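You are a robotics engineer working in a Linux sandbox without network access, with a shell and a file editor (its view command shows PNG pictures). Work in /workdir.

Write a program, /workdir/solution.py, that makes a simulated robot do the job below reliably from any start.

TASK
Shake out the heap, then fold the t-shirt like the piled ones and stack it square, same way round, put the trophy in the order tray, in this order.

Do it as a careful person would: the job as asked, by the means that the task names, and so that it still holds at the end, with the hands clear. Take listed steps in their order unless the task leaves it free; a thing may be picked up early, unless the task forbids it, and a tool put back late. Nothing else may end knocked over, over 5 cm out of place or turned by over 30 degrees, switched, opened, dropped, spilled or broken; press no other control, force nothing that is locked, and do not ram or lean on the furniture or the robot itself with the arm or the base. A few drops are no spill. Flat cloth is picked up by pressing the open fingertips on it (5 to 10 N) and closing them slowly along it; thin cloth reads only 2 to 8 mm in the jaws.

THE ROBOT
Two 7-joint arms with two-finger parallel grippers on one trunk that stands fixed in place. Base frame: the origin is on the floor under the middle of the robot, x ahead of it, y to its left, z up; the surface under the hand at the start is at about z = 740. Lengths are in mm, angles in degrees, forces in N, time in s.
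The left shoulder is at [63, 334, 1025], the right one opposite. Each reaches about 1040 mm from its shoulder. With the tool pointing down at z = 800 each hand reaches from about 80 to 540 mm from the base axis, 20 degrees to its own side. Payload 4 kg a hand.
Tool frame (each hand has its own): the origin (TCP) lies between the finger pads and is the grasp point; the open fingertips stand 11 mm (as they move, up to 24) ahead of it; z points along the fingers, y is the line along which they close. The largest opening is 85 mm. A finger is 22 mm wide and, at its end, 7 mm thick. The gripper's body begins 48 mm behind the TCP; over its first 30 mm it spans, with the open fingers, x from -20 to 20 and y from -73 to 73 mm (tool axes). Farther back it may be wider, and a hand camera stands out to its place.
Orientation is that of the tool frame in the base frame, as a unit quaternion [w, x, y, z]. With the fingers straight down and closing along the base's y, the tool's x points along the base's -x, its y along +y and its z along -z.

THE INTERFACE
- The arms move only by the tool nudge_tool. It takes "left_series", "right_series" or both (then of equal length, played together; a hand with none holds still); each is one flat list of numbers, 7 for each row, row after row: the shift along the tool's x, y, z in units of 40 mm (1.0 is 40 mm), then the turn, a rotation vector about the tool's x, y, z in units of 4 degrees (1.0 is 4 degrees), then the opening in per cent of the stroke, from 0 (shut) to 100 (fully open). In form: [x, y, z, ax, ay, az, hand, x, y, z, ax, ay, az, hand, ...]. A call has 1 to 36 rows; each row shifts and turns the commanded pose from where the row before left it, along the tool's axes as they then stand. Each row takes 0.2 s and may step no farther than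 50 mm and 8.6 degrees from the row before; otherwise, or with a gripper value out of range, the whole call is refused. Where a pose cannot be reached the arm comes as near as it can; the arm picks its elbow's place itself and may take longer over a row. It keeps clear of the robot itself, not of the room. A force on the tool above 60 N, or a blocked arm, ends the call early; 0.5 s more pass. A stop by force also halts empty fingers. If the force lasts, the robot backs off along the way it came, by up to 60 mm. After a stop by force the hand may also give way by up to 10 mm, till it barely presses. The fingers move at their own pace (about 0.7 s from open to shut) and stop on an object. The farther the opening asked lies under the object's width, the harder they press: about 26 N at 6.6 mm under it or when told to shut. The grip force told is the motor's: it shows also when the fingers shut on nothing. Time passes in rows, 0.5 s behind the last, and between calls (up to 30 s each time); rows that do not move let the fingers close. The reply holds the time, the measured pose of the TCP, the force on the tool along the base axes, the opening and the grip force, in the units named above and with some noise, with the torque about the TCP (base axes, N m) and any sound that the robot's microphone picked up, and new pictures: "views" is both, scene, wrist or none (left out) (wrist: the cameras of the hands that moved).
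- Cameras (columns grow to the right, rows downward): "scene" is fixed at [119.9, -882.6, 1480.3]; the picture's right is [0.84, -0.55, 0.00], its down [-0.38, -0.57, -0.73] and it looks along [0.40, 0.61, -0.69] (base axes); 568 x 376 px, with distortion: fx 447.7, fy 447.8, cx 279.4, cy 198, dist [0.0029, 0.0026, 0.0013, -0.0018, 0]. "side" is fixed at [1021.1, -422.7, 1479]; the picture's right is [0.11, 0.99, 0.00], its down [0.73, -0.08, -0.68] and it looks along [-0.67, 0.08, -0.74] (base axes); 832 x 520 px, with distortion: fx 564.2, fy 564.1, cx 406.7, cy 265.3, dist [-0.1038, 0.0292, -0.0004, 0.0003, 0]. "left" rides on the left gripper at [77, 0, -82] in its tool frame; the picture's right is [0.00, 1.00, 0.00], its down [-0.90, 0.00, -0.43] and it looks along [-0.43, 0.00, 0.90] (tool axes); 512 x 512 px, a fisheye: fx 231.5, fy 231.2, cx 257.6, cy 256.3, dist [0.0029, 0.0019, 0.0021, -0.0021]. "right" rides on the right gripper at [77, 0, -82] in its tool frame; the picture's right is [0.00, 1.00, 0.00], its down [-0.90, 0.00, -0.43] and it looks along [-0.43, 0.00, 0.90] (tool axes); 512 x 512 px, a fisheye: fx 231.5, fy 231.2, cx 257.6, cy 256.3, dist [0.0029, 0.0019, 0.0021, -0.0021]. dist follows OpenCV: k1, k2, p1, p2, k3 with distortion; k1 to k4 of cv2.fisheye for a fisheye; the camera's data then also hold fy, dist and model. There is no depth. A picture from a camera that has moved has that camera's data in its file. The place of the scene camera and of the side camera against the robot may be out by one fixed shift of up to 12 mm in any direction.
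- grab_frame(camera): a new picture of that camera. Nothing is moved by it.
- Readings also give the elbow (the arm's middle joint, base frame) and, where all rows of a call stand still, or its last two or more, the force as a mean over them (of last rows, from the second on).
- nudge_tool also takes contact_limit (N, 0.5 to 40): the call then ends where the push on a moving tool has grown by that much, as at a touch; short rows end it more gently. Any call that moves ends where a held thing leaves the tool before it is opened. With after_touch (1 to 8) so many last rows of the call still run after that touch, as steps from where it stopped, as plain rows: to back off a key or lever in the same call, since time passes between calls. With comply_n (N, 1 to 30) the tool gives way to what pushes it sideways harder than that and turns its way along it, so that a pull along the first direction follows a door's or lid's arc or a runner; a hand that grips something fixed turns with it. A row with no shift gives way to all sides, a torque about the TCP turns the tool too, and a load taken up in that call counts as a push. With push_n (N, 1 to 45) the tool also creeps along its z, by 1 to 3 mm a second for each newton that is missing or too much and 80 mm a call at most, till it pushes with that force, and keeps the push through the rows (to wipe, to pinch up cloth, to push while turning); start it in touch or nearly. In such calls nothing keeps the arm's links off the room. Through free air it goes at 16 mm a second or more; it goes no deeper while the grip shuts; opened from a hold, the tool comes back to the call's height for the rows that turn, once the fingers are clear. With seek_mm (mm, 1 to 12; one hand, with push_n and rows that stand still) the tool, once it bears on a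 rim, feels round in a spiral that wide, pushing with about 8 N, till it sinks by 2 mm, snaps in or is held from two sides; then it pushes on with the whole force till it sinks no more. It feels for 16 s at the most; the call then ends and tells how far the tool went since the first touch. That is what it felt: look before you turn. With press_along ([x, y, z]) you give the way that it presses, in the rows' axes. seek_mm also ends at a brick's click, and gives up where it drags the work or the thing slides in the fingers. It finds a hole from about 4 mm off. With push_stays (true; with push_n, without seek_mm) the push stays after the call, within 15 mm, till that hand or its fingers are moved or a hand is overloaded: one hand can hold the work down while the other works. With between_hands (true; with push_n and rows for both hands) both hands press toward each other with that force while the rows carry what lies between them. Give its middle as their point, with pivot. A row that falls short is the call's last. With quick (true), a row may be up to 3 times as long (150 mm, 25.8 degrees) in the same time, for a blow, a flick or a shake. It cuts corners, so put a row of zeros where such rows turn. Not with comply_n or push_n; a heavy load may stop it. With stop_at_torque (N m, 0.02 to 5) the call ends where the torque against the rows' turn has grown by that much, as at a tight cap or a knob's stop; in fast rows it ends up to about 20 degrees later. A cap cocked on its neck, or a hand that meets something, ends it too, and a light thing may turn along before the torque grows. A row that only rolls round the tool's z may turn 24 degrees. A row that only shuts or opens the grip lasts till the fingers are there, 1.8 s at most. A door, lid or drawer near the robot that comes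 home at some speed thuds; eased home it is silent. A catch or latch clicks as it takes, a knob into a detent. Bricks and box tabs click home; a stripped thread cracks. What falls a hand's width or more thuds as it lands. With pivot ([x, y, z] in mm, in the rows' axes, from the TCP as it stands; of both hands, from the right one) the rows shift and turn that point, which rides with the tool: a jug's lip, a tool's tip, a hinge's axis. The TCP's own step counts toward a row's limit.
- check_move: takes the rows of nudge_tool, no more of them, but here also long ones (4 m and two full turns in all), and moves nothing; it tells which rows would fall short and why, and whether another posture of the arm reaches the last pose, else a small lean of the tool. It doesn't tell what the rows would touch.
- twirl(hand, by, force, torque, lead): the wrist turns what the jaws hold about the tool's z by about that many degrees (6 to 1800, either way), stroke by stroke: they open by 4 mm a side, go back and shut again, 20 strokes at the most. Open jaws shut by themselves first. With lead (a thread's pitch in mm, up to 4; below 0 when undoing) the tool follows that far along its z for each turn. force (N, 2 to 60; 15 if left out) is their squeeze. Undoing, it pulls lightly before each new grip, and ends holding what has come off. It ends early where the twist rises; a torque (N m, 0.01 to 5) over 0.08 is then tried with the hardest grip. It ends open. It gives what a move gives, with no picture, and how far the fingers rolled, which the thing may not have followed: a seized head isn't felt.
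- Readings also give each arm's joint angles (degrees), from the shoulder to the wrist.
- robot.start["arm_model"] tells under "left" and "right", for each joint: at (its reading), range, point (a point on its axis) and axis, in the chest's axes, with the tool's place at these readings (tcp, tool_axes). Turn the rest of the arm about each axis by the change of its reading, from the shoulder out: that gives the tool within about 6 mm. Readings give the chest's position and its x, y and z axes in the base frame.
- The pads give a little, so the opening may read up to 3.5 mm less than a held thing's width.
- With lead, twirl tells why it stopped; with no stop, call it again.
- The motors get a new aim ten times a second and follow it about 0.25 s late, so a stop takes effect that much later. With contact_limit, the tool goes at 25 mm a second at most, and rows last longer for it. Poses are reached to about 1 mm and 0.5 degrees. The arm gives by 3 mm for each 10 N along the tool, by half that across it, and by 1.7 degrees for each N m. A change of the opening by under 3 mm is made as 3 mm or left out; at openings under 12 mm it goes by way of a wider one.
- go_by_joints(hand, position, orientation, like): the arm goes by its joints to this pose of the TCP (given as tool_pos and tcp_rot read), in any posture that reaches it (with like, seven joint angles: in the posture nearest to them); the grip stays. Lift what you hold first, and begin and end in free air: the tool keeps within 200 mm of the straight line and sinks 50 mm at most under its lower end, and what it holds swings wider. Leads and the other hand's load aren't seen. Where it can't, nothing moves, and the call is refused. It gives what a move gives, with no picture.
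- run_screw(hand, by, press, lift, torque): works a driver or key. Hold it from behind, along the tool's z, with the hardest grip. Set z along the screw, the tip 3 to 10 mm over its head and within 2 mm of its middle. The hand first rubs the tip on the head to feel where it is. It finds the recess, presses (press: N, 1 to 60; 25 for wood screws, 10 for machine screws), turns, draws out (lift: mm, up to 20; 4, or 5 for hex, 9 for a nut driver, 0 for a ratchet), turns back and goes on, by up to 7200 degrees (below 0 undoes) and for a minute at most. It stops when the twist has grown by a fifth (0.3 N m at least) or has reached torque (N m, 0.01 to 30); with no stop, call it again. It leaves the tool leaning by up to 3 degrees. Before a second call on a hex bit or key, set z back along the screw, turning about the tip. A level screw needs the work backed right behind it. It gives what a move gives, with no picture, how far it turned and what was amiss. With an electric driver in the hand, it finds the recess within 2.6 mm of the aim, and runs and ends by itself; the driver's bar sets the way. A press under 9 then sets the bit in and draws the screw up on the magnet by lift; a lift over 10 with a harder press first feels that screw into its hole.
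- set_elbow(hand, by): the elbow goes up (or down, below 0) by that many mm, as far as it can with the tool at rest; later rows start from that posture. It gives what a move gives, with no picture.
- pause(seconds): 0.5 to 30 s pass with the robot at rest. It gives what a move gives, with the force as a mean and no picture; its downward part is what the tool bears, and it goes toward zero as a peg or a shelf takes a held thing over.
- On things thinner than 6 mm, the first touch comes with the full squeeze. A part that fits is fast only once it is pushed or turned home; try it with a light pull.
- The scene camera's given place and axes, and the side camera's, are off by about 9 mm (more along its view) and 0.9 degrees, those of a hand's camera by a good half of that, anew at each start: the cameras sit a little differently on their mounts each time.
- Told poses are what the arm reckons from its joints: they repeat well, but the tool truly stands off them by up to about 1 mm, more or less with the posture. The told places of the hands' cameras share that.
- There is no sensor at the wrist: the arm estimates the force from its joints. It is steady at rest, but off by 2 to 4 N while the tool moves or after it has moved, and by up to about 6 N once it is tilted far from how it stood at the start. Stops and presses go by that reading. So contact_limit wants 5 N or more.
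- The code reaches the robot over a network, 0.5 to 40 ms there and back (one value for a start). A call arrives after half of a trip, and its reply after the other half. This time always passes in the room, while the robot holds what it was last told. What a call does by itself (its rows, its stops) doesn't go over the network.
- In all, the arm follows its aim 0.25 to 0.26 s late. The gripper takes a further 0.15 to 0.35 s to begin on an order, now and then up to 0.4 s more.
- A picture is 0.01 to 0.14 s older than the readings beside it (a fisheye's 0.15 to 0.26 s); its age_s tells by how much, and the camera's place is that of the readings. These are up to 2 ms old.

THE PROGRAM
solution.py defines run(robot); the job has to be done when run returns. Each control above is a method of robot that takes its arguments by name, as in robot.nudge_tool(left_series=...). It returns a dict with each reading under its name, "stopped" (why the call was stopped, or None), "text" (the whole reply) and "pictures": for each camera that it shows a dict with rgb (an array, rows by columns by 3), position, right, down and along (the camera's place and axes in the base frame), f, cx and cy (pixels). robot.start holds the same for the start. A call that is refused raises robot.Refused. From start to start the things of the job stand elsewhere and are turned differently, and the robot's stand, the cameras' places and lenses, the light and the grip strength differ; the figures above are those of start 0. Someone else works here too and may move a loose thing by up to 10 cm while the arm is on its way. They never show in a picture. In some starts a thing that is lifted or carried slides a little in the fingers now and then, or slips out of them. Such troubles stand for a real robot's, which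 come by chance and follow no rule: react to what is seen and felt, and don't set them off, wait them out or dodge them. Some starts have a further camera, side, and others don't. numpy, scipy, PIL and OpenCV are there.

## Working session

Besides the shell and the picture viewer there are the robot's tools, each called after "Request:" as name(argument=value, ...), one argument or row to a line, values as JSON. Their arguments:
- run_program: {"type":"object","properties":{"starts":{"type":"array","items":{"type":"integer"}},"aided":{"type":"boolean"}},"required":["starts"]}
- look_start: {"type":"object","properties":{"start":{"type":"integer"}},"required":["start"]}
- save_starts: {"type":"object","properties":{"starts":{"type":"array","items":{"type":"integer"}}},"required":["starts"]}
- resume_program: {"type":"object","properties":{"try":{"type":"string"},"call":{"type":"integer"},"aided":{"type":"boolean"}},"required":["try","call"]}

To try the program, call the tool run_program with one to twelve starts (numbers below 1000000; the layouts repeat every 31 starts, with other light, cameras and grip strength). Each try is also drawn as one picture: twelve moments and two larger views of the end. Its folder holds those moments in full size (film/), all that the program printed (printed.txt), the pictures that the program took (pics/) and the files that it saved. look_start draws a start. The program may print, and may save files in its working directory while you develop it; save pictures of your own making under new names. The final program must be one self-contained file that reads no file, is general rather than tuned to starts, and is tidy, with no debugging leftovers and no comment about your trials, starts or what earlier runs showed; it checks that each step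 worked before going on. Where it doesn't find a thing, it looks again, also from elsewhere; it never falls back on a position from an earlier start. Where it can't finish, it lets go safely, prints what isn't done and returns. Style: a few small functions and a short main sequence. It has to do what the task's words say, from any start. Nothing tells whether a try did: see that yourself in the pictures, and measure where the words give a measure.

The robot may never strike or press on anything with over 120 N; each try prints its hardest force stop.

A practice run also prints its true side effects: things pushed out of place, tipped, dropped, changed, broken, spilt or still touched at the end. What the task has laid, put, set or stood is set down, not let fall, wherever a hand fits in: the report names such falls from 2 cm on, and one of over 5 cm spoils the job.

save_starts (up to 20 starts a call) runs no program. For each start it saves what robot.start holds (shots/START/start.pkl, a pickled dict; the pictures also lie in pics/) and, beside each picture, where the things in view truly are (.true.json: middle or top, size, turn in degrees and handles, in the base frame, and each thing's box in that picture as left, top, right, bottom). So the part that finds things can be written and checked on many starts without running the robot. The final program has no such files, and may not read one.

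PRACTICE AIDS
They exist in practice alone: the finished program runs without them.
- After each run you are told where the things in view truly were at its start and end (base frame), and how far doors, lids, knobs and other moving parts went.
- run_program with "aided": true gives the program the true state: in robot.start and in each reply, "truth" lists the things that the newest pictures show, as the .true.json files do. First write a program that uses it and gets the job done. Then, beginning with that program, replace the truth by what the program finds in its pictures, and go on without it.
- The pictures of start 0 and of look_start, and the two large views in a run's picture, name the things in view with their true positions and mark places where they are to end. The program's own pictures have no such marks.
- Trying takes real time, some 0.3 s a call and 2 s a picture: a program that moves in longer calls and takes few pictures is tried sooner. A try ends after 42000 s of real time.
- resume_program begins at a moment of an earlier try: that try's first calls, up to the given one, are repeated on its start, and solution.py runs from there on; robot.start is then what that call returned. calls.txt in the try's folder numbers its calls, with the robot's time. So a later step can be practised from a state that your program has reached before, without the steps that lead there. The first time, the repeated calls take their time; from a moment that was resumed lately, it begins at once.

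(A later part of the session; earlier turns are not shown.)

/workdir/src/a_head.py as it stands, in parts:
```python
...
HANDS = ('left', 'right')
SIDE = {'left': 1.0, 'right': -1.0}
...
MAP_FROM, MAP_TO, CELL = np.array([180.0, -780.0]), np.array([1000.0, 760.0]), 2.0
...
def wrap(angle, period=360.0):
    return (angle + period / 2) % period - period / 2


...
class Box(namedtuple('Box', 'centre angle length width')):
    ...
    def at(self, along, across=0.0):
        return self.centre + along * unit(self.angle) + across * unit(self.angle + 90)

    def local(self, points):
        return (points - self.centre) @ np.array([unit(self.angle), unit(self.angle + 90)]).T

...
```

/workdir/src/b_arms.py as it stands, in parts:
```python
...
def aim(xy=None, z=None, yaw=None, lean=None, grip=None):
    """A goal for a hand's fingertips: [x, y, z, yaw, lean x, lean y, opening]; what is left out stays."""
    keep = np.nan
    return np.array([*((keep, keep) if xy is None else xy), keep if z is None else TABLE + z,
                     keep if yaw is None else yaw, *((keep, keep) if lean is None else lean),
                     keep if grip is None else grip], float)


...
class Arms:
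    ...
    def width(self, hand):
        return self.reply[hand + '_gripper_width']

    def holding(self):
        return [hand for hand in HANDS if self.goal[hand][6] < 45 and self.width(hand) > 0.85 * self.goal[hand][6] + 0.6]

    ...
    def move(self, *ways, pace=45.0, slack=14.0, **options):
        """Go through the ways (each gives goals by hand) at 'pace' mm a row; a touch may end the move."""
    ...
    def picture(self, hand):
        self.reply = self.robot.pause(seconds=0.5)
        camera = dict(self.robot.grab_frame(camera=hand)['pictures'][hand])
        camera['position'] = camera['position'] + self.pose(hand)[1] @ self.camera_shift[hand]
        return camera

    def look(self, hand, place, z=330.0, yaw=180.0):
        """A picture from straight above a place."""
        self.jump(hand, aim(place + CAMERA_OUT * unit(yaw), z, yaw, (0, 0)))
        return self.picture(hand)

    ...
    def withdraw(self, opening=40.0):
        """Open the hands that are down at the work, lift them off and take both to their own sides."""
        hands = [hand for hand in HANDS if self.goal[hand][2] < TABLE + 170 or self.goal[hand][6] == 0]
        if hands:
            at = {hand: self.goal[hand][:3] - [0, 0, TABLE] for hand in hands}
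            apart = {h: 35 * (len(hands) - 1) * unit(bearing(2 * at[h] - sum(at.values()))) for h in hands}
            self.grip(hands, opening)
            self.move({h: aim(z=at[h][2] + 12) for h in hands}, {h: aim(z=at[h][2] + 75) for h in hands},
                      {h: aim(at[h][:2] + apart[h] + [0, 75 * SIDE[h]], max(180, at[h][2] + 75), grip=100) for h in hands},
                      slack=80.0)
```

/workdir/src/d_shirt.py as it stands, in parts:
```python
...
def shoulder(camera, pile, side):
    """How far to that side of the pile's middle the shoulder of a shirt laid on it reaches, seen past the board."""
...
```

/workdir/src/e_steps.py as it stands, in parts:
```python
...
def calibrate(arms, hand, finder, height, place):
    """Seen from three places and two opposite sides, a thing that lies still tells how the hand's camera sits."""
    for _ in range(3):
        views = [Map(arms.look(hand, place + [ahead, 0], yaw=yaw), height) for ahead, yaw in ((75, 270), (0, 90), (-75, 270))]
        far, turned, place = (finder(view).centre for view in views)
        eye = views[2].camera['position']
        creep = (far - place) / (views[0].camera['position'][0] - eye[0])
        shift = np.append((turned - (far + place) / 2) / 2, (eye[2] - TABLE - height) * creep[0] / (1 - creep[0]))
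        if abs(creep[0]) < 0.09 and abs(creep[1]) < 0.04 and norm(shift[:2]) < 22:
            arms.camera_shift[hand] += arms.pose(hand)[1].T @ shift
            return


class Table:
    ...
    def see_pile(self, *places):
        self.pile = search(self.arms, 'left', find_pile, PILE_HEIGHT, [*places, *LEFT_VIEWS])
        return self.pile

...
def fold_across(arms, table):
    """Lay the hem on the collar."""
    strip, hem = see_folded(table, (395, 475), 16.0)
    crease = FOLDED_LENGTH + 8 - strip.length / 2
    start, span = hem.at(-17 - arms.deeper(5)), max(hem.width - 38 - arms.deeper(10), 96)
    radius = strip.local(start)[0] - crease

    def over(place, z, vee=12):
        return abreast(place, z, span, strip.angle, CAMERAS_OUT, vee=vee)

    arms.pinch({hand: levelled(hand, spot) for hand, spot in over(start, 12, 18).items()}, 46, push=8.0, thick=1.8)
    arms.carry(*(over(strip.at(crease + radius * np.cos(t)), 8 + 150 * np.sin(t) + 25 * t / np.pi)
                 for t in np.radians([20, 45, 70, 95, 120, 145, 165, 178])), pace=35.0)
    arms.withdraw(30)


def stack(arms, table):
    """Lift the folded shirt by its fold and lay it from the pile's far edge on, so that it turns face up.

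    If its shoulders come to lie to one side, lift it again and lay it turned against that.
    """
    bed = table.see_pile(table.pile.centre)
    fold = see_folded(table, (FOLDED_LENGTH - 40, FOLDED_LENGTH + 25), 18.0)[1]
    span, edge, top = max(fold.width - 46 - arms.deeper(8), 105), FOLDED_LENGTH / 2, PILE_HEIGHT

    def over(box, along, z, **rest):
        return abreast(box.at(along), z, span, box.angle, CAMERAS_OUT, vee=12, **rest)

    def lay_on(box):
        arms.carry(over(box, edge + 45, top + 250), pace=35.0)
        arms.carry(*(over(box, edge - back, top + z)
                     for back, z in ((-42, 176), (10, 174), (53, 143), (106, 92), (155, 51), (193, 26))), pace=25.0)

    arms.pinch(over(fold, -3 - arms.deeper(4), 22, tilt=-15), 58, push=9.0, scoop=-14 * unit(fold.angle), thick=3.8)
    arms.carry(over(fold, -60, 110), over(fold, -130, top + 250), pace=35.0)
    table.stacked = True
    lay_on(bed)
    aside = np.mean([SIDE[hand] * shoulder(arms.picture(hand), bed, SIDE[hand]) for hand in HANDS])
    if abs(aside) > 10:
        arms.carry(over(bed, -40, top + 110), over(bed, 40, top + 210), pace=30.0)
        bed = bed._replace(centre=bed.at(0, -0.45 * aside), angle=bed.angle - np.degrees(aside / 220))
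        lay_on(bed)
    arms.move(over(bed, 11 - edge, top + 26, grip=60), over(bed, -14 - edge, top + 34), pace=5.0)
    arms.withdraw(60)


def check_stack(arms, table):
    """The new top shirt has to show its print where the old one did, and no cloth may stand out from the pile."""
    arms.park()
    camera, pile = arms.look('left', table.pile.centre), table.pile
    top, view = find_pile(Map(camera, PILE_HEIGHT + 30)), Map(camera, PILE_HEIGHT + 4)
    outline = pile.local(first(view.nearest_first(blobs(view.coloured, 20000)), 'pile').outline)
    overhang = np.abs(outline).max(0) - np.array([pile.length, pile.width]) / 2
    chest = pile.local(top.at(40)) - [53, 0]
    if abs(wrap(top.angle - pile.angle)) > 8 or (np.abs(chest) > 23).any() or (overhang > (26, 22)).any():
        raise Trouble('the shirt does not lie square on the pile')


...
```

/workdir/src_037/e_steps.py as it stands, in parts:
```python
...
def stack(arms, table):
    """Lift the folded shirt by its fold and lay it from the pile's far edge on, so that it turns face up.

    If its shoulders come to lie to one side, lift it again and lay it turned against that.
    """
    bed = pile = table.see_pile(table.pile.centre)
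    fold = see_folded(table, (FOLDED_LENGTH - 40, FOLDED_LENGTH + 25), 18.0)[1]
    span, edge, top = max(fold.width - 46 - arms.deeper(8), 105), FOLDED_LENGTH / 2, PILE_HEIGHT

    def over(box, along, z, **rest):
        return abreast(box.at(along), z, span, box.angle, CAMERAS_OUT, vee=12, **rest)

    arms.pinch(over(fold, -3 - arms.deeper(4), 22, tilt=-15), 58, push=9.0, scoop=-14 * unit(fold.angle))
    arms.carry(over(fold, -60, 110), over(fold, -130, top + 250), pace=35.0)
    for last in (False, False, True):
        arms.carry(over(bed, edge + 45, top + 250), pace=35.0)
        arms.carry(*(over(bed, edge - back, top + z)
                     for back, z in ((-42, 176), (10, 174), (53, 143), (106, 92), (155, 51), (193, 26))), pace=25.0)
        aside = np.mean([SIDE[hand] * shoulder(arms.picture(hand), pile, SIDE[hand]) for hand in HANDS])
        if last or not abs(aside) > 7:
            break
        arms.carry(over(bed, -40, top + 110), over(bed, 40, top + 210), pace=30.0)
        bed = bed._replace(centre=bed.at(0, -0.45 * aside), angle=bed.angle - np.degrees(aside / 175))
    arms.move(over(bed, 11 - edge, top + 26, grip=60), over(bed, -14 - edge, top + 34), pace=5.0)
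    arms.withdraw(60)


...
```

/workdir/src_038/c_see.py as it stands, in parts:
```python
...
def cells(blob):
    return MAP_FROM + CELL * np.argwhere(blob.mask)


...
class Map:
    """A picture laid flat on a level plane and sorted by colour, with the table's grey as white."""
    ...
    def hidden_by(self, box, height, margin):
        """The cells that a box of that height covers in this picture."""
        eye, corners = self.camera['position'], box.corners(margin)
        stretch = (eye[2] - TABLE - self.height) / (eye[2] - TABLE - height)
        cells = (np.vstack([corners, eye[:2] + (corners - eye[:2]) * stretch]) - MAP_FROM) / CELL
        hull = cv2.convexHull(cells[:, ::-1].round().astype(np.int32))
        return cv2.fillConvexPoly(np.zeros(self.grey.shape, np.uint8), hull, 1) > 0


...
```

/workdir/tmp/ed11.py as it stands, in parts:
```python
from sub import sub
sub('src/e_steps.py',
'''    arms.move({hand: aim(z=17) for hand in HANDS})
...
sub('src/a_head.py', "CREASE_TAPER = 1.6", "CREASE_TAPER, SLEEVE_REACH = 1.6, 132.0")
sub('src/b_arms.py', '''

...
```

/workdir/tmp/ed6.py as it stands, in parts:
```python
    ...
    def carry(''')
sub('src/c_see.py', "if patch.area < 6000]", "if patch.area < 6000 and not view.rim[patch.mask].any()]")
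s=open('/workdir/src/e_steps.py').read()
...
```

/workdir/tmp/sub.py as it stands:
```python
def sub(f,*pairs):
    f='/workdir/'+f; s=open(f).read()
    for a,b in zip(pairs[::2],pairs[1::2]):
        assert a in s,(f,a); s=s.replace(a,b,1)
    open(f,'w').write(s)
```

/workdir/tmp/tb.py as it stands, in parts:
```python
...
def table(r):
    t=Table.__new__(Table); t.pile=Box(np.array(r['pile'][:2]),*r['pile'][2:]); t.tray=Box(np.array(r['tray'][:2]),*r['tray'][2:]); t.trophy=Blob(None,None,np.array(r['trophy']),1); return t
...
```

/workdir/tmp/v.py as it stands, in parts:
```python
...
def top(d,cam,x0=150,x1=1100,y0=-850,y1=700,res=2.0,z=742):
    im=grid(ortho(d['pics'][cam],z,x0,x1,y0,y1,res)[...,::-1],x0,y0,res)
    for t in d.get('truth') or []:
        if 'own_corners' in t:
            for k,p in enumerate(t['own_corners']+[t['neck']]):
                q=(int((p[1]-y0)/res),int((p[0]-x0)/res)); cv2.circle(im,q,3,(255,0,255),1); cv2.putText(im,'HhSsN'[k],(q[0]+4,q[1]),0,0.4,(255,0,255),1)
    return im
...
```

```bash
cd /workdir && cp -r src src_042 && cd tmp && python3 - <<'E'
from sub import sub
sub('src/e_steps.py',
"""    chest = pile.local(top.at(40)) - [53, 0]
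    if abs(wrap(top.angle - pile.angle)) > 8 or (np.abs(chest) > 23).any() or (overhang > (26, 22)).any():""",
"""    chest = np.abs(pile.local(top.at(40)) - [47, 0])
    if abs(wrap(top.angle - pile.angle)) > 8 or (chest > (29, 22)).any() or (overhang > (26, 22)).any():""",
"FOLDED_LENGTH + 8 - strip","FOLDED_LENGTH + 12 - strip",
"""    bed = table.see_pile(table.pile.centre)
""","""    pile = table.see_pile(table.pile.centre)
    bed = pile._replace(centre=pile.at(0, -3))
""",
"shoulder(arms.picture(hand), bed, SIDE[hand])","shoulder(arms.picture(hand), pile, SIDE[hand])",
"""        views = [Map(arms.look(hand, place + [ahead, 0], yaw=yaw), height) for ahead, yaw in ((75, 270), (0, 90), (-75, 270))]
""","""        views = [Map(arms.look(hand, place + [ahead, 0], yaw=yaw), height)
                 for ahead, yaw in ((75, 270), (0, 90), (-75, 270))]
""")
sub('src/c_see.py',
"""        cells = (np.vstack([corners, eye[:2] + (corners - eye[:2]) * stretch]) - MAP_FROM) / CELL
        hull = cv2.convexHull(cells[:, ::-1]""","""        spots = (np.vstack([corners, eye[:2] + (corners - eye[:2]) * stretch]) - MAP_FROM) / CELL
        hull = cv2.convexHull(spots[:, ::-1]""")
sub('src/b_arms.py',
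"""        return [hand for hand in HANDS if self.goal[hand][6] < 45 and self.width(hand) > 0.85 * self.goal[hand][6] + 0.6]""",
"""        return [h for h in HANDS if self.goal[h][6] < 45 and self.width(h) > 0.85 * self.goal[h][6] + 0.6]""",
"""            self.move({h: aim(z=at[h][2] + 12) for h in hands}, {h: aim(z=at[h][2] + 75) for h in hands},
                      {h: aim(at[h][:2] + apart[h] + [0, 75 * SIDE[h]], max(180, at[h][2] + 75), grip=100) for h in hands},
                      slack=80.0)""",
"""            self.move({h: aim(z=at[h][2] + 12) for h in hands}, {h: aim(z=at[h][2] + 75) for h in hands},
                      {h: aim(at[h][:2] + apart[h] + [0, 75 * SIDE[h]], max(180, at[h][2] + 75), grip=100)
                       for h in hands}, slack=80.0)""")
E
cd /workdir; cat tmp/nk2.py; cat tmp/cs.py; cat tmp/fin.py; cat tmp/g.py; ls runs/042_start118; for d in runs/042*; do echo -n "${d: -3}" $(grep shoulder $d/log.txt | tr -d a-z) '| '; done; python3 tmp/nk2.py 042
```

```text
import sys,pickle,re,glob,cv2,numpy as np
exec(''.join(open(f'/workdir/src/{f}.py').read() for f in ('a_head','b_arms','c_see','d_shirt','e_steps')))
num=lambda s:[float(x) for x in re.findall(r'-?\d+\.?\d*',s)]
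np.set_printoptions(precision=0,suppress=True,linewidth=200)
for d in sorted(sum((glob.glob(f'/workdir/runs/{r}_start*') for r in sys.argv[1:]),[])):
    stage=''; out=[]; firstlay=True; pend=None
    def flush():
        global pend
        if pend: out.append(pend); pend=None
    for l in open(d+'/log.txt'):
        if l.startswith('<p'): pic=l[1:].split()[0]
        if l.startswith('    find_pile') and stage=='stack': pile=num(l.split('{')[0])
        if l.startswith('== ') :
            flush(); stage=l.split()[1]
            if stage=='fold_side':
                side=int(l.split()[2]); W=float(l.split()[3]); out.append('\n   R' if side<0 else '| L')
            if stage=='stack': firstlay=True
        if l.startswith('    beyond'): flush(); out.append(l.split()[1])
        if l.startswith('    find_shirt') and stage in('fold_across','stack','fold_side'):
            P=pickle.load(open(f'{d}/{pic}.pkl','rb')); cam=list(P['pics'].values())[0]
            t=[t for t in P['truth'] if t['name'].startswith('printed')]
            if not t: continue
            v=Map(cam,6. if stage=='fold_side' else 16.); c=np.array(num(l)[:2])
            b=min(blobs(v.coloured,16000),key=lambda b:norm(b.centre-c)); nk=np.array(t[0]['neck'][:2])
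            if norm(b.centre-c)>6: pend='(merged)'; continue
            if stage=='fold_side':
                cr=find_crease(b,side,W); pend=f'(c{-side*cr.local(nk)[1]:.0f})'; continue
            box=along_middle(b); al,ac=box.local(cells(b)).T
            sh=ac[(al<-box.length/2+75)]; hm=ac[al>box.length/2-40]; md=ac[abs(al)<15]
            fe=[al[abs(ac-p)<9].max() for p in (55,-55)]
            pend=f'| {stage[:6]} a{box.angle:.1f} {box.length:.0f}x{box.width:.0f} sh[{sh.max():.0f},{sh.min():.0f}] mid {np.ptp(md):.0f} end {np.ptp(hm):.0f} sk{fe[0]-fe[1]:.0f} nk{box.local(nk)[1]:.0f}'
        if (l.startswith('    shoulder') or (stage=='check_stack' and l.startswith('<p'))) and firstlay:
            firstlay=False; flush()
            P=pickle.load(open(f'{d}/{pic}.pkl','rb'))
            t=[t for t in P['truth'] if t['name'].startswith('printed')]
            if t: out.append(f"=> {Box(np.array(pile[:2]),pile[2],0,0).local(np.array(t[0]['neck'][:2]))} pile a{pile[2]:.0f} y{pile[1]:.0f}")
    flush(); print(d[-12:],*out)
import sys,pickle,glob
sys.path.insert(0,'/workdir/tmp')
exec(''.join(open(f'/workdir/src/{f}.py').read() for f in ('a_head','b_arms','c_see','d_shirt','e_steps')))
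np.set_printoptions(precision=0,suppress=True,linewidth=200)
for d in sorted(sum((glob.glob(f'/workdir/runs/{r}_start*') for r in sys.argv[1:]),[])):
    on=False
    for l in open(d+'/log.txt'):
        if l.startswith('== check_stack'): on=True
        if l.startswith('<p') and on:
            on=False; P=pickle.load(open(f'{d}/{l[1:].split()[0]}.pkl','rb')); cam=P['pics']['left']
            t=max((t for t in P['truth'] if t['name'].startswith('folded')),key=lambda t:t['centre'][2]); T=Box(np.array(t['centre'][:2]),t['yaw']+90,229,189)
            s=[t for t in P['truth'] if t['name'].startswith('printed')][0]
            try: top=find_pile(Map(cam,78.)); tp=f'{T.local(top.centre)} {wrap(top.angle-T.angle):5.1f}'
            except Trouble: tp='no print'
            v=Map(cam,52.); L=T.local(v.nearest_first(blobs(v.coloured,20000))[0].outline)
            print(d[-12:].rjust(12),tp,'sil',L.min(0),L.max(0),'neck',T.local(np.array(s['neck'][:2])),int(s['neck'][2]-788),'own',*T.local(np.array(s['own_corners'])[:,:2]),'top',int(s['top_z']-788),s['lies_open'])
import sys,pickle,cv2,numpy as np
sys.path.insert(0,'/workdir/tmp'); sys.path.insert(0,'/workdir/dev')
from lib0 import project
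def pileview(cam,c,ang,z,W=420,R=175):
    u=np.array([np.cos(np.radians(ang)),np.sin(np.radians(ang))]); v=np.array([-u[1],u[0]])
    s,t=np.meshgrid(np.linspace(R,-R,W),np.linspace(R,-R,W),indexing='ij')
    P=np.concatenate([np.array(c[:2])+s[...,None]*u+t[...,None]*v,np.full((W,W,1),z)],-1)
    uv=project(cam,P).astype(np.float32)
    im=cv2.remap(cam['rgb'][...,::-1].copy(),uv[...,0],uv[...,1],cv2.INTER_CUBIC)
    k=W/2/R
    for g,col in((0,(0,0,255)),(25,(0,160,0)),(-25,(0,160,0))):
        cv2.rectangle(im,(int(W/2-(94.5+g)*k),int(W/2-(114.5+g)*k)),(int(W/2+(94.5+g)*k),int(W/2+(114.5+g)*k)),col,1)
    return im
def zoom(cam,p,r,W=420,H=None):
    H=H or W
    q=project(cam,np.array(p,float)); r=cam['f']*r/np.linalg.norm(np.array(p)-cam['position']); s=W/(2*r)
    return cv2.warpAffine(cam['rgb'][...,::-1].copy(),np.array([[s,0,W/2-s*q[0]],[0,s,H/2-s*q[1]]]),(W,H),flags=cv2.INTER_CUBIC)
# g.py RUN cols width [starts]: per stacking: T, strip, packet, pile
import sys,pickle,re,glob,cv2,numpy as np
sys.path.insert(0,'/workdir/tmp'); sys.path.insert(0,'/workdir/dev')
from fin import pileview
from v import top
from mont import mont
num=lambda s:[float(x) for x in re.findall(r'-?\d+\.?\d*',s)]
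def rounds(d):
    L=open(d+'/log.txt').read().split('\n'); R=[]; stage=None; pic=None; pile=None; last=None
    for l in L:
        if l.startswith('<p'): pic=l[1:].split()[0]
        if l.startswith('== fold_side -1') and stage!='fsR': R.append({}); stage='fsR'
        elif l.startswith('== fold_side 1'): stage='fsL'
        elif l.startswith('== ') and not l.startswith('== fold_side') and 'PRINT' not in l and 'put_down' not in l: stage=l.split()[1]
        if l.startswith('    find_shirt') and stage in('fsR','fsL','fold_across','stack'): R[-1][stage]=(pic,num(l.split('box')[1].split('{')[0]))
        if l.startswith('    find_pile') and stage=='stack': pile=num(l.split('{')[0])
        if stage=='check_stack' and l.startswith('<p') and 'pile' not in R[-1]: R[-1]['pile']=(pic,pile)
    return R
if __name__=='__main__':
  cols,w=int(sys.argv[2]),int(sys.argv[3]); kinds=sys.argv[4].split(','); ims=[];lab=[]
  for a in sys.argv[5:] or [d.split('start')[1] for d in sorted(glob.glob(f'/workdir/runs/{sys.argv[1]}_start*'))]:
    s,*sel=a.split(':'); d=f'/workdir/runs/{sys.argv[1]}_start{s}'
    for k,r in enumerate(rounds(d)):
        if sel and str(k) not in sel[0]: continue
        if kinds[-1] not in r and not sel: continue
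        for kind in kinds:
            if kind not in r: ims.append(np.zeros((w,w,3),np.uint8)); lab.append(''); continue
            n,b=r[kind]; P=pickle.load(open(f'{d}/{n}.pkl','rb')); cam=list(P['pics'].values())[0]
            if kind=='pile': ims.append(pileview(cam,b[:2],b[2],803,w,160))
            elif kind=='stack': ims.append(pileview(cam,b[:2],b[2],762,w,160))
            else: ims.append(top(P,list(P['pics'])[0],b[0]-260,b[0]+260,b[1]-260,b[1]+260,520/w,748)[::-1,::-1].copy())
            lab.append(f'{s}.{k} {n} {b[3]:.0f}x{b[4]:.0f}')
  cv2.imwrite('/workdir/tmp/a.jpg',mont(ims,cols,w,lab))
calls.txt
film
film.png
log.txt
p01.pkl
p02.pkl
p03.pkl
p04.pkl
p05.pkl
p06.pkl
p07.pkl
p08.pkl
p09.pkl
p10.pkl
p11.pkl
p12.pkl
p13.pkl
p14.pkl
p15.pkl
p16.pkl
p17.pkl
p18.pkl
p19.pkl
p20.pkl
p21.pkl
p22.pkl
p23.pkl
p24.pkl
p25.pkl
p26.pkl
p27.pkl
p28.pkl
p29.pkl
p30.pkl
p31.pkl
p32.pkl
p33.pkl
p34.pkl
p35.pkl
p36.pkl
p37.pkl
p38.pkl
p39.pkl
p40.pkl
p41.pkl
p42.pkl
pics
printed.txt
solution.py
118 101 86 | 119 | 120 102 91 | 121 99 69 | 122 92 88 | 123 86 108 | 126 82 92 | 127 94 93 | 128 80 | 129 90 80 | 130 106 78 | 145 109 89 | 042_start118 
   R (c94) 2 -0 | L (c92) 11 3 4 -3 | fold_a a1.5 428x187 sh[93,-93] mid 165 end 144 sk-1 nk0 | stack a1.7 214x187 sh[94,-94] mid 183 end 174 sk3 nk-0 => [104.   8.] pile a-10 y257
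042_start119 
   R (c82) 16 6 4 -1 | L (c87) | L (c90) 21 5 3 -1 | fold_a a1.8 434x176 sh[88,-86] mid 167 end 145 sk2 nk-5 | stack a0.9 219x181 sh[89,-89] mid 180 end 174 sk-18 nk-7 => [94.  7.] pile a14 y273
042_start120 
   R (c95) 14 -2 4 -3 | L (c92) 20 2 -5 -0 | fold_a a5.3 437x187 sh[94,-94] mid 167 end 147 sk4 nk-8 | stack a6.2 222x188 sh[94,-94] mid 184 end 178 sk-4 nk-9 => [109.  -5.] pile a3 y355
042_start121 
   R (c91) 4 -0 | L (c87) 17 1 3 -1 | fold_a a2.3 437x177 sh[86,-88] mid 169 end 148 sk5 nk1 | stack a3.3 217x179 sh[87,-88] mid 178 end 177 sk0 nk2 => [107.  18.] pile a3 y205
042_start122 
   R (c94) 11 5 -3 -2 | L (c92) 12 0 3 -2 | fold_a a3.0 432x178 sh[89,-89] mid 163 end 144 sk0 nk7 | stack a2.7 218x179 sh[89,-89] mid 171 end 170 sk11 nk6 => [107.   7.] pile a1 y300
042_start123 
   R (c92) 8 8 -1 -0 | L (c92) 8 3 3 -2 | fold_a a3.6 433x177 sh[88,-88] mid 162 end 144 sk1 nk4 | stack a6.6 213x178 sh[89,-89] mid 176 end 170 sk-2 nk3 => [110. -14.] pile a-6 y170
042_start126 
   R (merged) -2 2 | L (merged) 11 -2 -4 -0 | fold_a a1.4 429x193 sh[97,-97] mid 172 end 140 sk3 nk-4 | stack a1.2 219x192 sh[96,-96] mid 190 end 182 sk-0 nk-3 => [98.  7.] pile a5 y177
042_start127 
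   R (c93) 6 4 | L (c93) 13 3 3 -1 | fold_a a2.5 437x176 sh[88,-88] mid 163 end 151 sk3 nk4 | stack a3.6 218x178 sh[89,-89] mid 175 end 173 sk-4 nk3 => [118.  -5.] pile a10 y206
042_start128 
   R (c96) 9 -4 -2 -3 | L (c89) 5 2 | fold_a a6.0 437x190 sh[95,-95] mid 170 end 135 sk2 nk7 | stack a6.6 227x189 sh[94,-94] mid 186 end 175 sk-2 nk6 => [91.  8.] pile a-26 y309
042_start129 
   R (c91) 6 2 -1 -1 | L (c92) 14 4 4 0 | fold_a a3.1 441x189 sh[94,-94] mid 167 end 144 sk7 nk2 | stack a3.9 221x185 sh[93,-91] mid 185 end 179 sk-1 nk4 => [102.   9.] pile a-12 y284
042_start130 
   R (c95) 12 2 -2 -0 | L (c91) 10 0 0 -2 | fold_a a3.2 445x194 sh[97,-95] mid 172 end 147 sk9 nk4 | stack a4.2 228x197 sh[97,-93] mid 195 end 189 sk0 nk3 | stack a4.3 222x197 sh[98,-94] mid 196 end 183 sk3 nk3 => [110.  17.] pile a12 y152
042_start145 
   R (merged) 9 -1 2 -1 | L (merged) 13 6 -1 -2 | fold_a a1.6 438x179 sh[90,-90] mid 166 end 148 sk1 nk-10 | stack a2.0 227x185 sh[92,-88] mid 185 end 181 sk-4 nk-7 => [105.  -3.] pile a-7 y149
```

```bash
cd /workdir && ./mk.sh src/a_head.py src/b_arms.py src/c_see.py src/d_shirt.py src/e_steps.py && python3 tmp/names.py x; awk 'length>120{print FILENAME": "FNR": "length}' solution.py; wc -l solution.py; sed -n '/^def stack/,/^def fold_and_stack/p' solution.py
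```

```text
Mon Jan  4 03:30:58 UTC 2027
unused: ['run']
solution.py: 390: 122
solution.py: 651: 121
solution.py: 655: 121
940 solution.py
def stack(arms, table):
    """Lift the folded shirt by its fold and lay it from the pile's far edge on, so that it turns face up.

    If its shoulders come to lie to one side, lift it again and lay it turned against that.
    """
    pile = table.see_pile(table.pile.centre)
    bed = pile._replace(centre=pile.at(0, -3))
    fold = see_folded(table, (FOLDED_LENGTH - 40, FOLDED_LENGTH + 25), 18.0)[1]
    span, edge, top = max(fold.width - 46 - arms.deeper(8), 105), FOLDED_LENGTH / 2, PILE_HEIGHT

    def over(box, along, z, **rest):
        return abreast(box.at(along), z, span, box.angle, CAMERAS_OUT, vee=12, **rest)

    def lay_on(box):
        arms.carry(over(box, edge + 45, top + 250), pace=35.0)
        arms.carry(*(over(box, edge - back, top + z)
                     for back, z in ((-42, 176), (10, 174), (53, 143), (106, 92), (155, 51), (193, 26))), pace=25.0)

    arms.pinch(over(fold, -3 - arms.deeper(4), 22, tilt=-15), 58, push=9.0, scoop=-14 * unit(fold.angle), thick=3.8)
    arms.carry(over(fold, -60, 110), over(fold, -130, top + 250), pace=35.0)
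    table.stacked = True
    lay_on(bed)
    aside = np.mean([SIDE[hand] * shoulder(arms.picture(hand), pile, SIDE[hand]) for hand in HANDS])
    if abs(aside) > 10:
        arms.carry(over(bed, -40, top + 110), over(bed, 40, top + 210), pace=30.0)
        bed = bed._replace(centre=bed.at(0, -0.45 * aside), angle=bed.angle - np.degrees(aside / 220))
        lay_on(bed)
    arms.move(over(bed, 11 - edge, top + 26, grip=60), over(bed, -14 - edge, top + 34), pace=5.0)
    arms.withdraw(60)


def check_stack(arms, table):
    """The new top shirt has to show its print where the old one did, and no cloth may stand out from the pile."""
    arms.park()
    camera, pile = arms.look('left', table.pile.centre), table.pile
    top, view = find_pile(Map(camera, PILE_HEIGHT + 30)), Map(camera, PILE_HEIGHT + 4)
    outline = pile.local(first(view.nearest_first(blobs(view.coloured, 20000)), 'pile').outline)
    overhang = np.abs(outline).max(0) - np.array([pile.length, pile.width]) / 2
    chest = np.abs(pile.local(top.at(40)) - [47, 0])
    if abs(wrap(top.angle - pile.angle)) > 8 or (chest > (29, 22)).any() or (overhang > (26, 22)).any():
        raise Trouble('the shirt does not lie square on the pile')


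def fold_and_stack(arms, table):
```

Request:
run_program(
  starts=[1000,1001,1002,1003,1004,1005,1006,1007,1008,1009,1010,1011],
)

```text
start 1000: the program ran to its end; ended at 1162 s after 499 calls; force stops 0; side effects: none; picture: runs/043_start1000/film.png
truly, at the start (base frame, mm): printed yellow t-shirt middle [507.0, -199.0, 772.0], its own corners (two of the hem, then the upper outer ends) [[586.0, -195.0, 741.0], [514.0, -204.0, 741.0], [458.0, -101.0, 741.0], [562.0, -276.0, 741.0]], the middle of its top edge [423.0, -177.0, 745.0], 20% lying open; trophy middle [444.0, -542.0, 785.0], turned 33.0 degrees; order tray top [611.0, -518.0, 744.0], turned -66.0 degrees; order tray middle [611.0, -518.0, 755.0], turned -66.0 degrees; folded yellow t-shirt middle [449.0, 201.0, 777.0], turned -102.0 degrees; folded yellow t-shirt middle [456.0, 188.0, 756.0], turned -105.0 degrees
truly, at the end (base frame, mm): printed yellow t-shirt middle [442.0, 198.0, 805.0], its own corners (two of the hem, then the upper outer ends) [[532.0, 270.0, 799.0], [504.0, 166.0, 796.0], [458.0, 114.0, 803.0], [478.0, 180.0, 805.0]], the middle of its top edge [559.0, 172.0, 789.0], 29% lying open; trophy middle [484.0, -493.0, 762.0], turned 52.0 degrees; order tray top [615.0, -517.0, 744.0], turned -66.0 degrees; order tray middle [615.0, -517.0, 755.0], turned -66.0 degrees; folded yellow t-shirt middle [448.0, 201.0, 777.0], turned -102.0 degrees; folded yellow t-shirt middle [456.0, 188.0, 756.0], turned -105.0 degrees; shirt board middle [454.0, 196.0, 743.0], turned -103.0 degrees
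Trying again: the shirt does not lie square on the pile
Trying again: a pinch caught too little cloth
Trying again: stopped in row 2 (right hand): the held thing left the tool; the commanded pose is now the measured one
Trying again: the trophy was not found
Trying again: the trophy was not found
Trying again: the trophy was not found
Trying again: the trophy was not found
Trying again: the trophy was not found
Not done: put the trophy in the order tray (the trophy is not in the tray)

start 1001: the program ran to its end; ended at 470 s after 199 calls; force stops 0; side effects: none; picture: runs/043_start1001/film.png
truly, at the start (base frame, mm): printed yellow t-shirt middle [513.0, -81.0, 772.0], its own corners (two of the hem, then the upper outer ends) [[434.0, -85.0, 741.0], [506.0, -76.0, 741.0], [562.0, -179.0, 741.0], [458.0, -4.0, 741.0]], the middle of its top edge [597.0, -103.0, 745.0], 21% lying open; trophy middle [407.0, -467.0, 785.0], turned -116.0 degrees; order tray top [598.0, -396.0, 744.0], turned -65.0 degrees; order tray middle [598.0, -396.0, 755.0], turned -65.0 degrees; folded yellow t-shirt middle [503.0, 302.0, 777.0], turned -108.0 degrees
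truly, at the end (base frame, mm): printed yellow t-shirt middle [479.0, 305.0, 804.0], its own corners (two of the hem, then the upper outer ends) [[579.0, 293.0, 789.0], [545.0, 270.0, 804.0], [462.0, 253.0, 805.0], [539.0, 306.0, 799.0]], the middle of its top edge [594.0, 260.0, 789.0], 27% lying open; trophy middle [593.0, -394.0, 789.0], turned -116.0 degrees; order tray top [598.0, -396.0, 744.0], turned -65.0 degrees; order tray middle [598.0, -396.0, 755.0], turned -65.0 degrees; folded yellow t-shirt middle [503.0, 302.0, 777.0], turned -108.0 degrees; folded yellow t-shirt middle [509.0, 292.0, 756.0], turned -111.0 degrees; shirt board middle [508.0, 296.0, 743.0], turned -109.0 degrees

start 1002: the program ran to its end; ended at 469 s after 202 calls; force stops 0; side effects: none; picture: runs/043_start1002/film.png
truly, at the start (base frame, mm): printed yellow t-shirt middle [607.0, -99.0, 772.0], its own corners (two of the hem, then the upper outer ends) [[686.0, -95.0, 741.0], [614.0, -104.0, 741.0], [558.0, -1.0, 741.0], [662.0, -176.0, 741.0]], the middle of its top edge [523.0, -77.0, 745.0], 20% lying open; trophy middle [475.0, -418.0, 785.0], turned 2.0 degrees; order tray top [612.0, -432.0, 744.0], turned 178.0 degrees; order tray middle [612.0, -432.0, 755.0], turned 178.0 degrees
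truly, at the end (base frame, mm): printed yellow t-shirt middle [598.0, 360.0, 803.0], its own corners (two of the hem, then the upper outer ends) [[724.0, 385.0, 797.0], [669.0, 280.0, 797.0], [572.0, 304.0, 805.0], [620.0, 383.0, 794.0]], the middle of its top edge [690.0, 303.0, 797.0], 26% lying open; trophy middle [611.0, -435.0, 789.0], turned 2.0 degrees; order tray top [612.0, -432.0, 744.0], turned 178.0 degrees; order tray middle [612.0, -432.0, 755.0], turned 178.0 degrees; folded yellow t-shirt middle [601.0, 364.0, 777.0], turned -111.0 degrees; folded yellow t-shirt middle [606.0, 356.0, 756.0], turned -114.0 degrees; shirt board middle [606.0, 358.0, 743.0], turned -112.0 degrees

start 1003: the program ran to its end; ended at 462 s after 188 calls; force stops 0; side effects: none; picture: runs/043_start1003/film.png
truly, at the start (base frame, mm): printed yellow t-shirt middle [513.0, -131.0, 772.0], its own corners (two of the hem, then the upper outer ends) [[434.0, -135.0, 741.0], [506.0, -126.0, 741.0], [562.0, -229.0, 741.0], [458.0, -54.0, 741.0]], the middle of its top edge [597.0, -153.0, 745.0], 21% lying open; trophy middle [346.0, -474.0, 785.0], turned -96.0 degrees; order tray top [492.0, -503.0, 744.0], turned -22.0 degrees; order tray middle [492.0, -503.0, 755.0], turned -22.0 degrees; folded yellow t-shirt middle [462.0, 208.0, 777.0], turned -95.0 degrees; folded yellow t-shirt middle [471.0, 195.0, 756.0], turned -97.0 degrees; shirt board middle [468.0, 204.0, 743.0], turned -96.0 degrees
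truly, at the end (base frame, mm): printed yellow t-shirt middle [462.0, 209.0, 802.0], its own corners (two of the hem, then the upper outer ends) [[554.0, 247.0, 789.0], [542.0, 170.0, 793.0], [497.0, 139.0, 810.0], [495.0, 187.0, 796.0]], the middle of its top edge [583.0, 205.0, 785.0], 27% lying open; trophy middle [485.0, -502.0, 789.0], turned -96.0 degrees; order tray top [492.0, -503.0, 744.0], turned -22.0 degrees; order tray middle [492.0, -503.0, 755.0], turned -22.0 degrees; folded yellow t-shirt middle [462.0, 208.0, 777.0], turned -95.0 degrees; folded yellow t-shirt middle [471.0, 195.0, 756.0], turned -97.0 degrees; shirt board middle [468.0, 204.0, 743.0], turned -96.0 degrees

start 1004: the program ran to its end; ended at 540 s after 235 calls; force stops 0; side effects: none; picture: runs/043_start1004/film.png
truly, at the start (base frame, mm): printed yellow t-shirt middle [724.0, 499.0, 772.0], its own corners (two of the hem, then the upper outer ends) [[730.0, 420.0, 741.0], [720.0, 492.0, 741.0], [821.0, 551.0, 741.0], [648.0, 442.0, 741.0]], the middle of its top edge [744.0, 583.0, 745.0], 21% lying open; trophy middle [366.0, -395.0, 785.0], turned -36.0 degrees; order tray top [562.0, -366.0, 744.0], turned -87.0 degrees; folded yellow t-shirt middle [494.0, 280.0, 777.0], turned -86.0 degrees; folded yellow t-shirt middle [507.0, 275.0, 756.0], turned -88.0 degrees; shirt board middle [501.0, 277.0, 743.0], turned -87.0 degrees; order tray middle [562.0, -366.0, 755.0], turned -87.0 degrees
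truly, at the end (base frame, mm): printed yellow t-shirt middle [492.0, 278.0, 801.0], its own corners (two of the hem, then the upper outer ends) [[578.0, 347.0, 793.0], [580.0, 244.0, 795.0], [536.0, 235.0, 802.0], [515.0, 312.0, 805.0]], the middle of its top edge [601.0, 283.0, 789.0], 28% lying open; trophy middle [556.0, -367.0, 789.0], turned -36.0 degrees; order tray top [562.0, -366.0, 744.0], turned -87.0 degrees; order tray middle [562.0, -366.0, 755.0], turned -87.0 degrees; folded yellow t-shirt middle [493.0, 280.0, 777.0], turned -86.0 degrees; folded yellow t-shirt middle [507.0, 275.0, 756.0], turned -88.0 degrees; shirt board middle [501.0, 277.0, 743.0], turned -87.0 degrees

start 1005: the program ran to its end; ended at 510 s after 213 calls; force stops 0; side effects: none; picture: runs/043_start1005/film.png
truly, at the start (base frame, mm): printed yellow t-shirt middle [507.0, -149.0, 772.0], its own corners (two of the hem, then the upper outer ends) [[586.0, -145.0, 741.0], [514.0, -154.0, 741.0], [458.0, -51.0, 741.0], [562.0, -226.0, 741.0]], the middle of its top edge [423.0, -127.0, 745.0], 20% lying open; trophy middle [416.0, -472.0, 785.0], turned -49.0 degrees; order tray top [557.0, -493.0, 744.0], turned -109.0 degrees; folded yellow t-shirt middle [448.0, 181.0, 777.0], turned -103.0 degrees; folded yellow t-shirt middle [456.0, 168.0, 756.0], turned -105.0 degrees; shirt board middle [454.0, 176.0, 743.0], turned -104.0 degrees; order tray middle [557.0, -493.0, 755.0], turned -109.0 degrees
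truly, at the end (base frame, mm): printed yellow t-shirt middle [439.0, 182.0, 803.0], its own corners (two of the hem, then the upper outer ends) [[543.0, 205.0, 794.0], [530.0, 142.0, 792.0], [445.0, 137.0, 814.0], [427.0, 196.0, 807.0]], the middle of its top edge [549.0, 155.0, 789.0], 26% lying open; trophy middle [549.0, -492.0, 789.0], turned -49.0 degrees; order tray top [557.0, -493.0, 744.0], turned -109.0 degrees; order tray middle [557.0, -493.0, 755.0], turned -109.0 degrees; folded yellow t-shirt middle [448.0, 181.0, 777.0], turned -103.0 degrees

start 1006: the program ran to its end; ended at 507 s after 213 calls; force stops 0; side effects: none; picture: runs/043_start1006/film.png
truly, at the start (base frame, mm): printed yellow t-shirt middle [557.0, -49.0, 772.0], its own corners (two of the hem, then the upper outer ends) [[636.0, -45.0, 741.0], [564.0, -54.0, 741.0], [508.0, 49.0, 741.0], [612.0, -126.0, 741.0]], the middle of its top edge [473.0, -27.0, 745.0], 20% lying open; trophy middle [418.0, -440.0, 785.0], turned 142.0 degrees; order tray top [679.0, -368.0, 744.0], turned -118.0 degrees; order tray middle [679.0, -368.0, 755.0], turned -118.0 degrees; folded yellow t-shirt middle [521.0, 317.0, 777.0], turned -61.0 degrees; folded yellow t-shirt middle [533.0, 311.0, 756.0], turned -63.0 degrees; shirt board middle [529.0, 317.0, 743.0], turned -62.0 degrees
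truly, at the end (base frame, mm): printed yellow t-shirt middle [523.0, 321.0, 800.0], its own corners (two of the hem, then the upper outer ends) [[559.0, 420.0, 793.0], [617.0, 334.0, 793.0], [588.0, 302.0, 805.0], [523.0, 370.0, 795.0]], the middle of its top edge [625.0, 375.0, 780.0], 30% lying open; trophy middle [679.0, -369.0, 789.0], turned 142.0 degrees; order tray top [679.0, -368.0, 744.0], turned -118.0 degrees; order tray middle [679.0, -368.0, 755.0], turned -118.0 degrees; folded yellow t-shirt middle [521.0, 316.0, 777.0], turned -61.0 degrees; folded yellow t-shirt middle [533.0, 311.0, 756.0], turned -63.0 degrees; shirt board middle [529.0, 317.0, 743.0], turned -62.0 degrees

start 1007: the program ran to its end; ended at 539 s after 235 calls; force stops 0; side effects: none; picture: runs/043_start1007/film.png
truly, at the start (base frame, mm): printed yellow t-shirt middle [738.0, 430.0, 772.0], its own corners (two of the hem, then the upper outer ends) [[734.0, 351.0, 741.0], [734.0, 424.0, 741.0], [841.0, 469.0, 741.0], [656.0, 383.0, 741.0]], the middle of its top edge [769.0, 511.0, 745.0], 21% lying open; trophy middle [427.0, -486.0, 785.0], turned -155.0 degrees; order tray top [605.0, -408.0, 744.0], turned -79.0 degrees; folded yellow t-shirt middle [519.0, 175.0, 777.0], turned -91.0 degrees; folded yellow t-shirt middle [530.0, 165.0, 756.0], turned -93.0 degrees; shirt board middle [526.0, 172.0, 743.0], turned -92.0 degrees
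truly, at the end (base frame, mm): printed yellow t-shirt middle [517.0, 172.0, 801.0], its own corners (two of the hem, then the upper outer ends) [[622.0, 225.0, 793.0], [615.0, 146.0, 793.0], [556.0, 107.0, 807.0], [534.0, 188.0, 798.0]], the middle of its top edge [622.0, 165.0, 789.0], 26% lying open; trophy middle [606.0, -410.0, 789.0], turned -155.0 degrees; order tray top [605.0, -408.0, 744.0], turned -79.0 degrees; order tray middle [605.0, -408.0, 755.0], turned -79.0 degrees; folded yellow t-shirt middle [519.0, 175.0, 777.0], turned -91.0 degrees

start 1008: the program ran to its end; ended at 472 s after 200 calls; force stops 0; side effects: none; picture: runs/043_start1008/film.png
truly, at the start (base frame, mm): printed yellow t-shirt middle [557.0, -149.0, 772.0], its own corners (two of the hem, then the upper outer ends) [[636.0, -145.0, 741.0], [564.0, -154.0, 741.0], [508.0, -51.0, 741.0], [612.0, -226.0, 741.0]], the middle of its top edge [473.0, -127.0, 745.0], 20% lying open; trophy middle [444.0, -519.0, 785.0], turned 162.0 degrees; order tray top [604.0, -468.0, 744.0], turned -66.0 degrees; folded yellow t-shirt middle [505.0, 162.0, 777.0], turned -95.0 degrees; folded yellow t-shirt middle [514.0, 149.0, 756.0], turned -98.0 degrees; shirt board middle [511.0, 158.0, 743.0], turned -97.0 degrees; order tray middle [604.0, -468.0, 755.0], turned -66.0 degrees
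truly, at the end (base frame, mm): printed yellow t-shirt middle [496.0, 164.0, 801.0], its own corners (two of the hem, then the upper outer ends) [[604.0, 221.0, 793.0], [581.0, 129.0, 802.0], [507.0, 124.0, 798.0], [509.0, 198.0, 800.0]], the middle of its top edge [606.0, 144.0, 789.0], 28% lying open; trophy middle [599.0, -471.0, 789.0], turned 163.0 degrees; order tray top [604.0, -468.0, 744.0], turned -66.0 degrees; order tray middle [604.0, -468.0, 755.0], turned -66.0 degrees

start 1009: the program ran to its end; ended at 497 s after 213 calls; force stops 0; side effects: none; picture: runs/043_start1009/film.png
truly, at the start (base frame, mm): printed yellow t-shirt middle [557.0, -149.0, 772.0], its own corners (two of the hem, then the upper outer ends) [[636.0, -145.0, 741.0], [564.0, -154.0, 741.0], [508.0, -51.0, 741.0], [612.0, -226.0, 741.0]], the middle of its top edge [473.0, -127.0, 745.0], 20% lying open; trophy middle [401.0, -468.0, 785.0], turned 12.0 degrees; order tray top [679.0, -524.0, 744.0], turned -80.0 degrees; order tray middle [679.0, -524.0, 755.0], turned -80.0 degrees
truly, at the end (base frame, mm): printed yellow t-shirt middle [583.0, 307.0, 801.0], its own corners (two of the hem, then the upper outer ends) [[656.0, 389.0, 794.0], [669.0, 301.0, 795.0], [600.0, 268.0, 801.0], [590.0, 355.0, 805.0]], the middle of its top edge [697.0, 318.0, 786.0], 28% lying open; trophy middle [679.0, -524.0, 789.0], turned 13.0 degrees; order tray top [679.0, -524.0, 744.0], turned -80.0 degrees; order tray middle [679.0, -524.0, 755.0], turned -80.0 degrees; folded yellow t-shirt middle [578.0, 311.0, 777.0], turned -76.0 degrees; folded yellow t-shirt middle [592.0, 312.0, 756.0], turned -78.0 degrees; shirt board middle [586.0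, 309.0, 743.0], turned -77.0 degrees

start 1010: the program ran to its end; ended at 482 s after 202 calls; force stops 0; side effects: none; picture: runs/043_start1010/film.png
truly, at the start (base frame, mm): printed yellow t-shirt middle [513.0, -31.0, 772.0], its own corners (two of the hem, then the upper outer ends) [[434.0, -35.0, 741.0], [506.0, -26.0, 741.0], [562.0, -129.0, 741.0], [458.0, 46.0, 741.0]], the middle of its top edge [597.0, -53.0, 745.0], 21% lying open; trophy middle [463.0, -437.0, 785.0], turned -3.0 degrees; order tray top [614.0, -374.0, 744.0], turned -89.0 degrees; order tray middle [614.0, -374.0, 755.0], turned -89.0 degrees; folded yellow t-shirt middle [475.0, 236.0, 777.0], turned -74.0 degrees; folded yellow t-shirt middle [488.0, 237.0, 756.0], turned -77.0 degrees; shirt board middle [482.0, 235.0, 743.0], turned -75.0 degrees
truly, at the end (base frame, mm): printed yellow t-shirt middle [475.0, 231.0, 801.0], its own corners (two of the hem, then the upper outer ends) [[559.0, 302.0, 793.0], [576.0, 204.0, 792.0], [524.0, 163.0, 803.0], [511.0, 248.0, 797.0]], the middle of its top edge [583.0, 271.0, 790.0], 29% lying open; trophy middle [613.0, -373.0, 789.0], turned -3.0 degrees; order tray top [614.0, -374.0, 744.0], turned -89.0 degrees; order tray middle [614.0, -374.0, 755.0], turned -89.0 degrees; folded yellow t-shirt middle [475.0, 236.0, 777.0], turned -74.0 degrees; folded yellow t-shirt middle [488.0, 237.0, 756.0], turned -77.0 degrees; shirt board middle [482.0, 235.0, 743.0], turned -75.0 degrees

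start 1011: the program ran to its end; ended at 950 s after 395 calls; force stops 0; side effects: none; picture: runs/043_start1011/film.png
truly, at the start (base frame, mm): printed yellow t-shirt middle [513.0, -81.0, 772.0], its own corners (two of the hem, then the upper outer ends) [[434.0, -85.0, 741.0], [506.0, -76.0, 741.0], [562.0, -179.0, 741.0], [458.0, -4.0, 741.0]], the middle of its top edge [597.0, -103.0, 745.0], 21% lying open; trophy middle [364.0, -487.0, 785.0], turned -169.0 degrees; order tray top [584.0, -455.0, 744.0], turned -81.0 degrees; order tray middle [584.0, -455.0, 755.0], turned -81.0 degrees
truly, at the end (base frame, mm): printed yellow t-shirt middle [509.0, 307.0, 800.0], its own corners (two of the hem, then the upper outer ends) [[584.0, 385.0, 800.0], [615.0, 321.0, 792.0], [551.0, 237.0, 794.0], [557.0, 321.0, 794.0]], the middle of its top edge [614.0, 352.0, 792.0], 29% lying open; trophy middle [583.0, -456.0, 789.0], turned -169.0 degrees; order tray top [584.0, -455.0, 744.0], turned -81.0 degrees; order tray middle [584.0, -455.0, 755.0], turned -81.0 degrees; folded yellow t-shirt middle [516.0, 313.0, 777.0], turned -68.0 degrees; folded yellow t-shirt middle [529.0, 311.0, 756.0], turned -71.0 degrees; shirt board middle [524.0, 313.0, 743.0], turned -69.0 degrees
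Trying again: the shirt does not lie square on the pile
```

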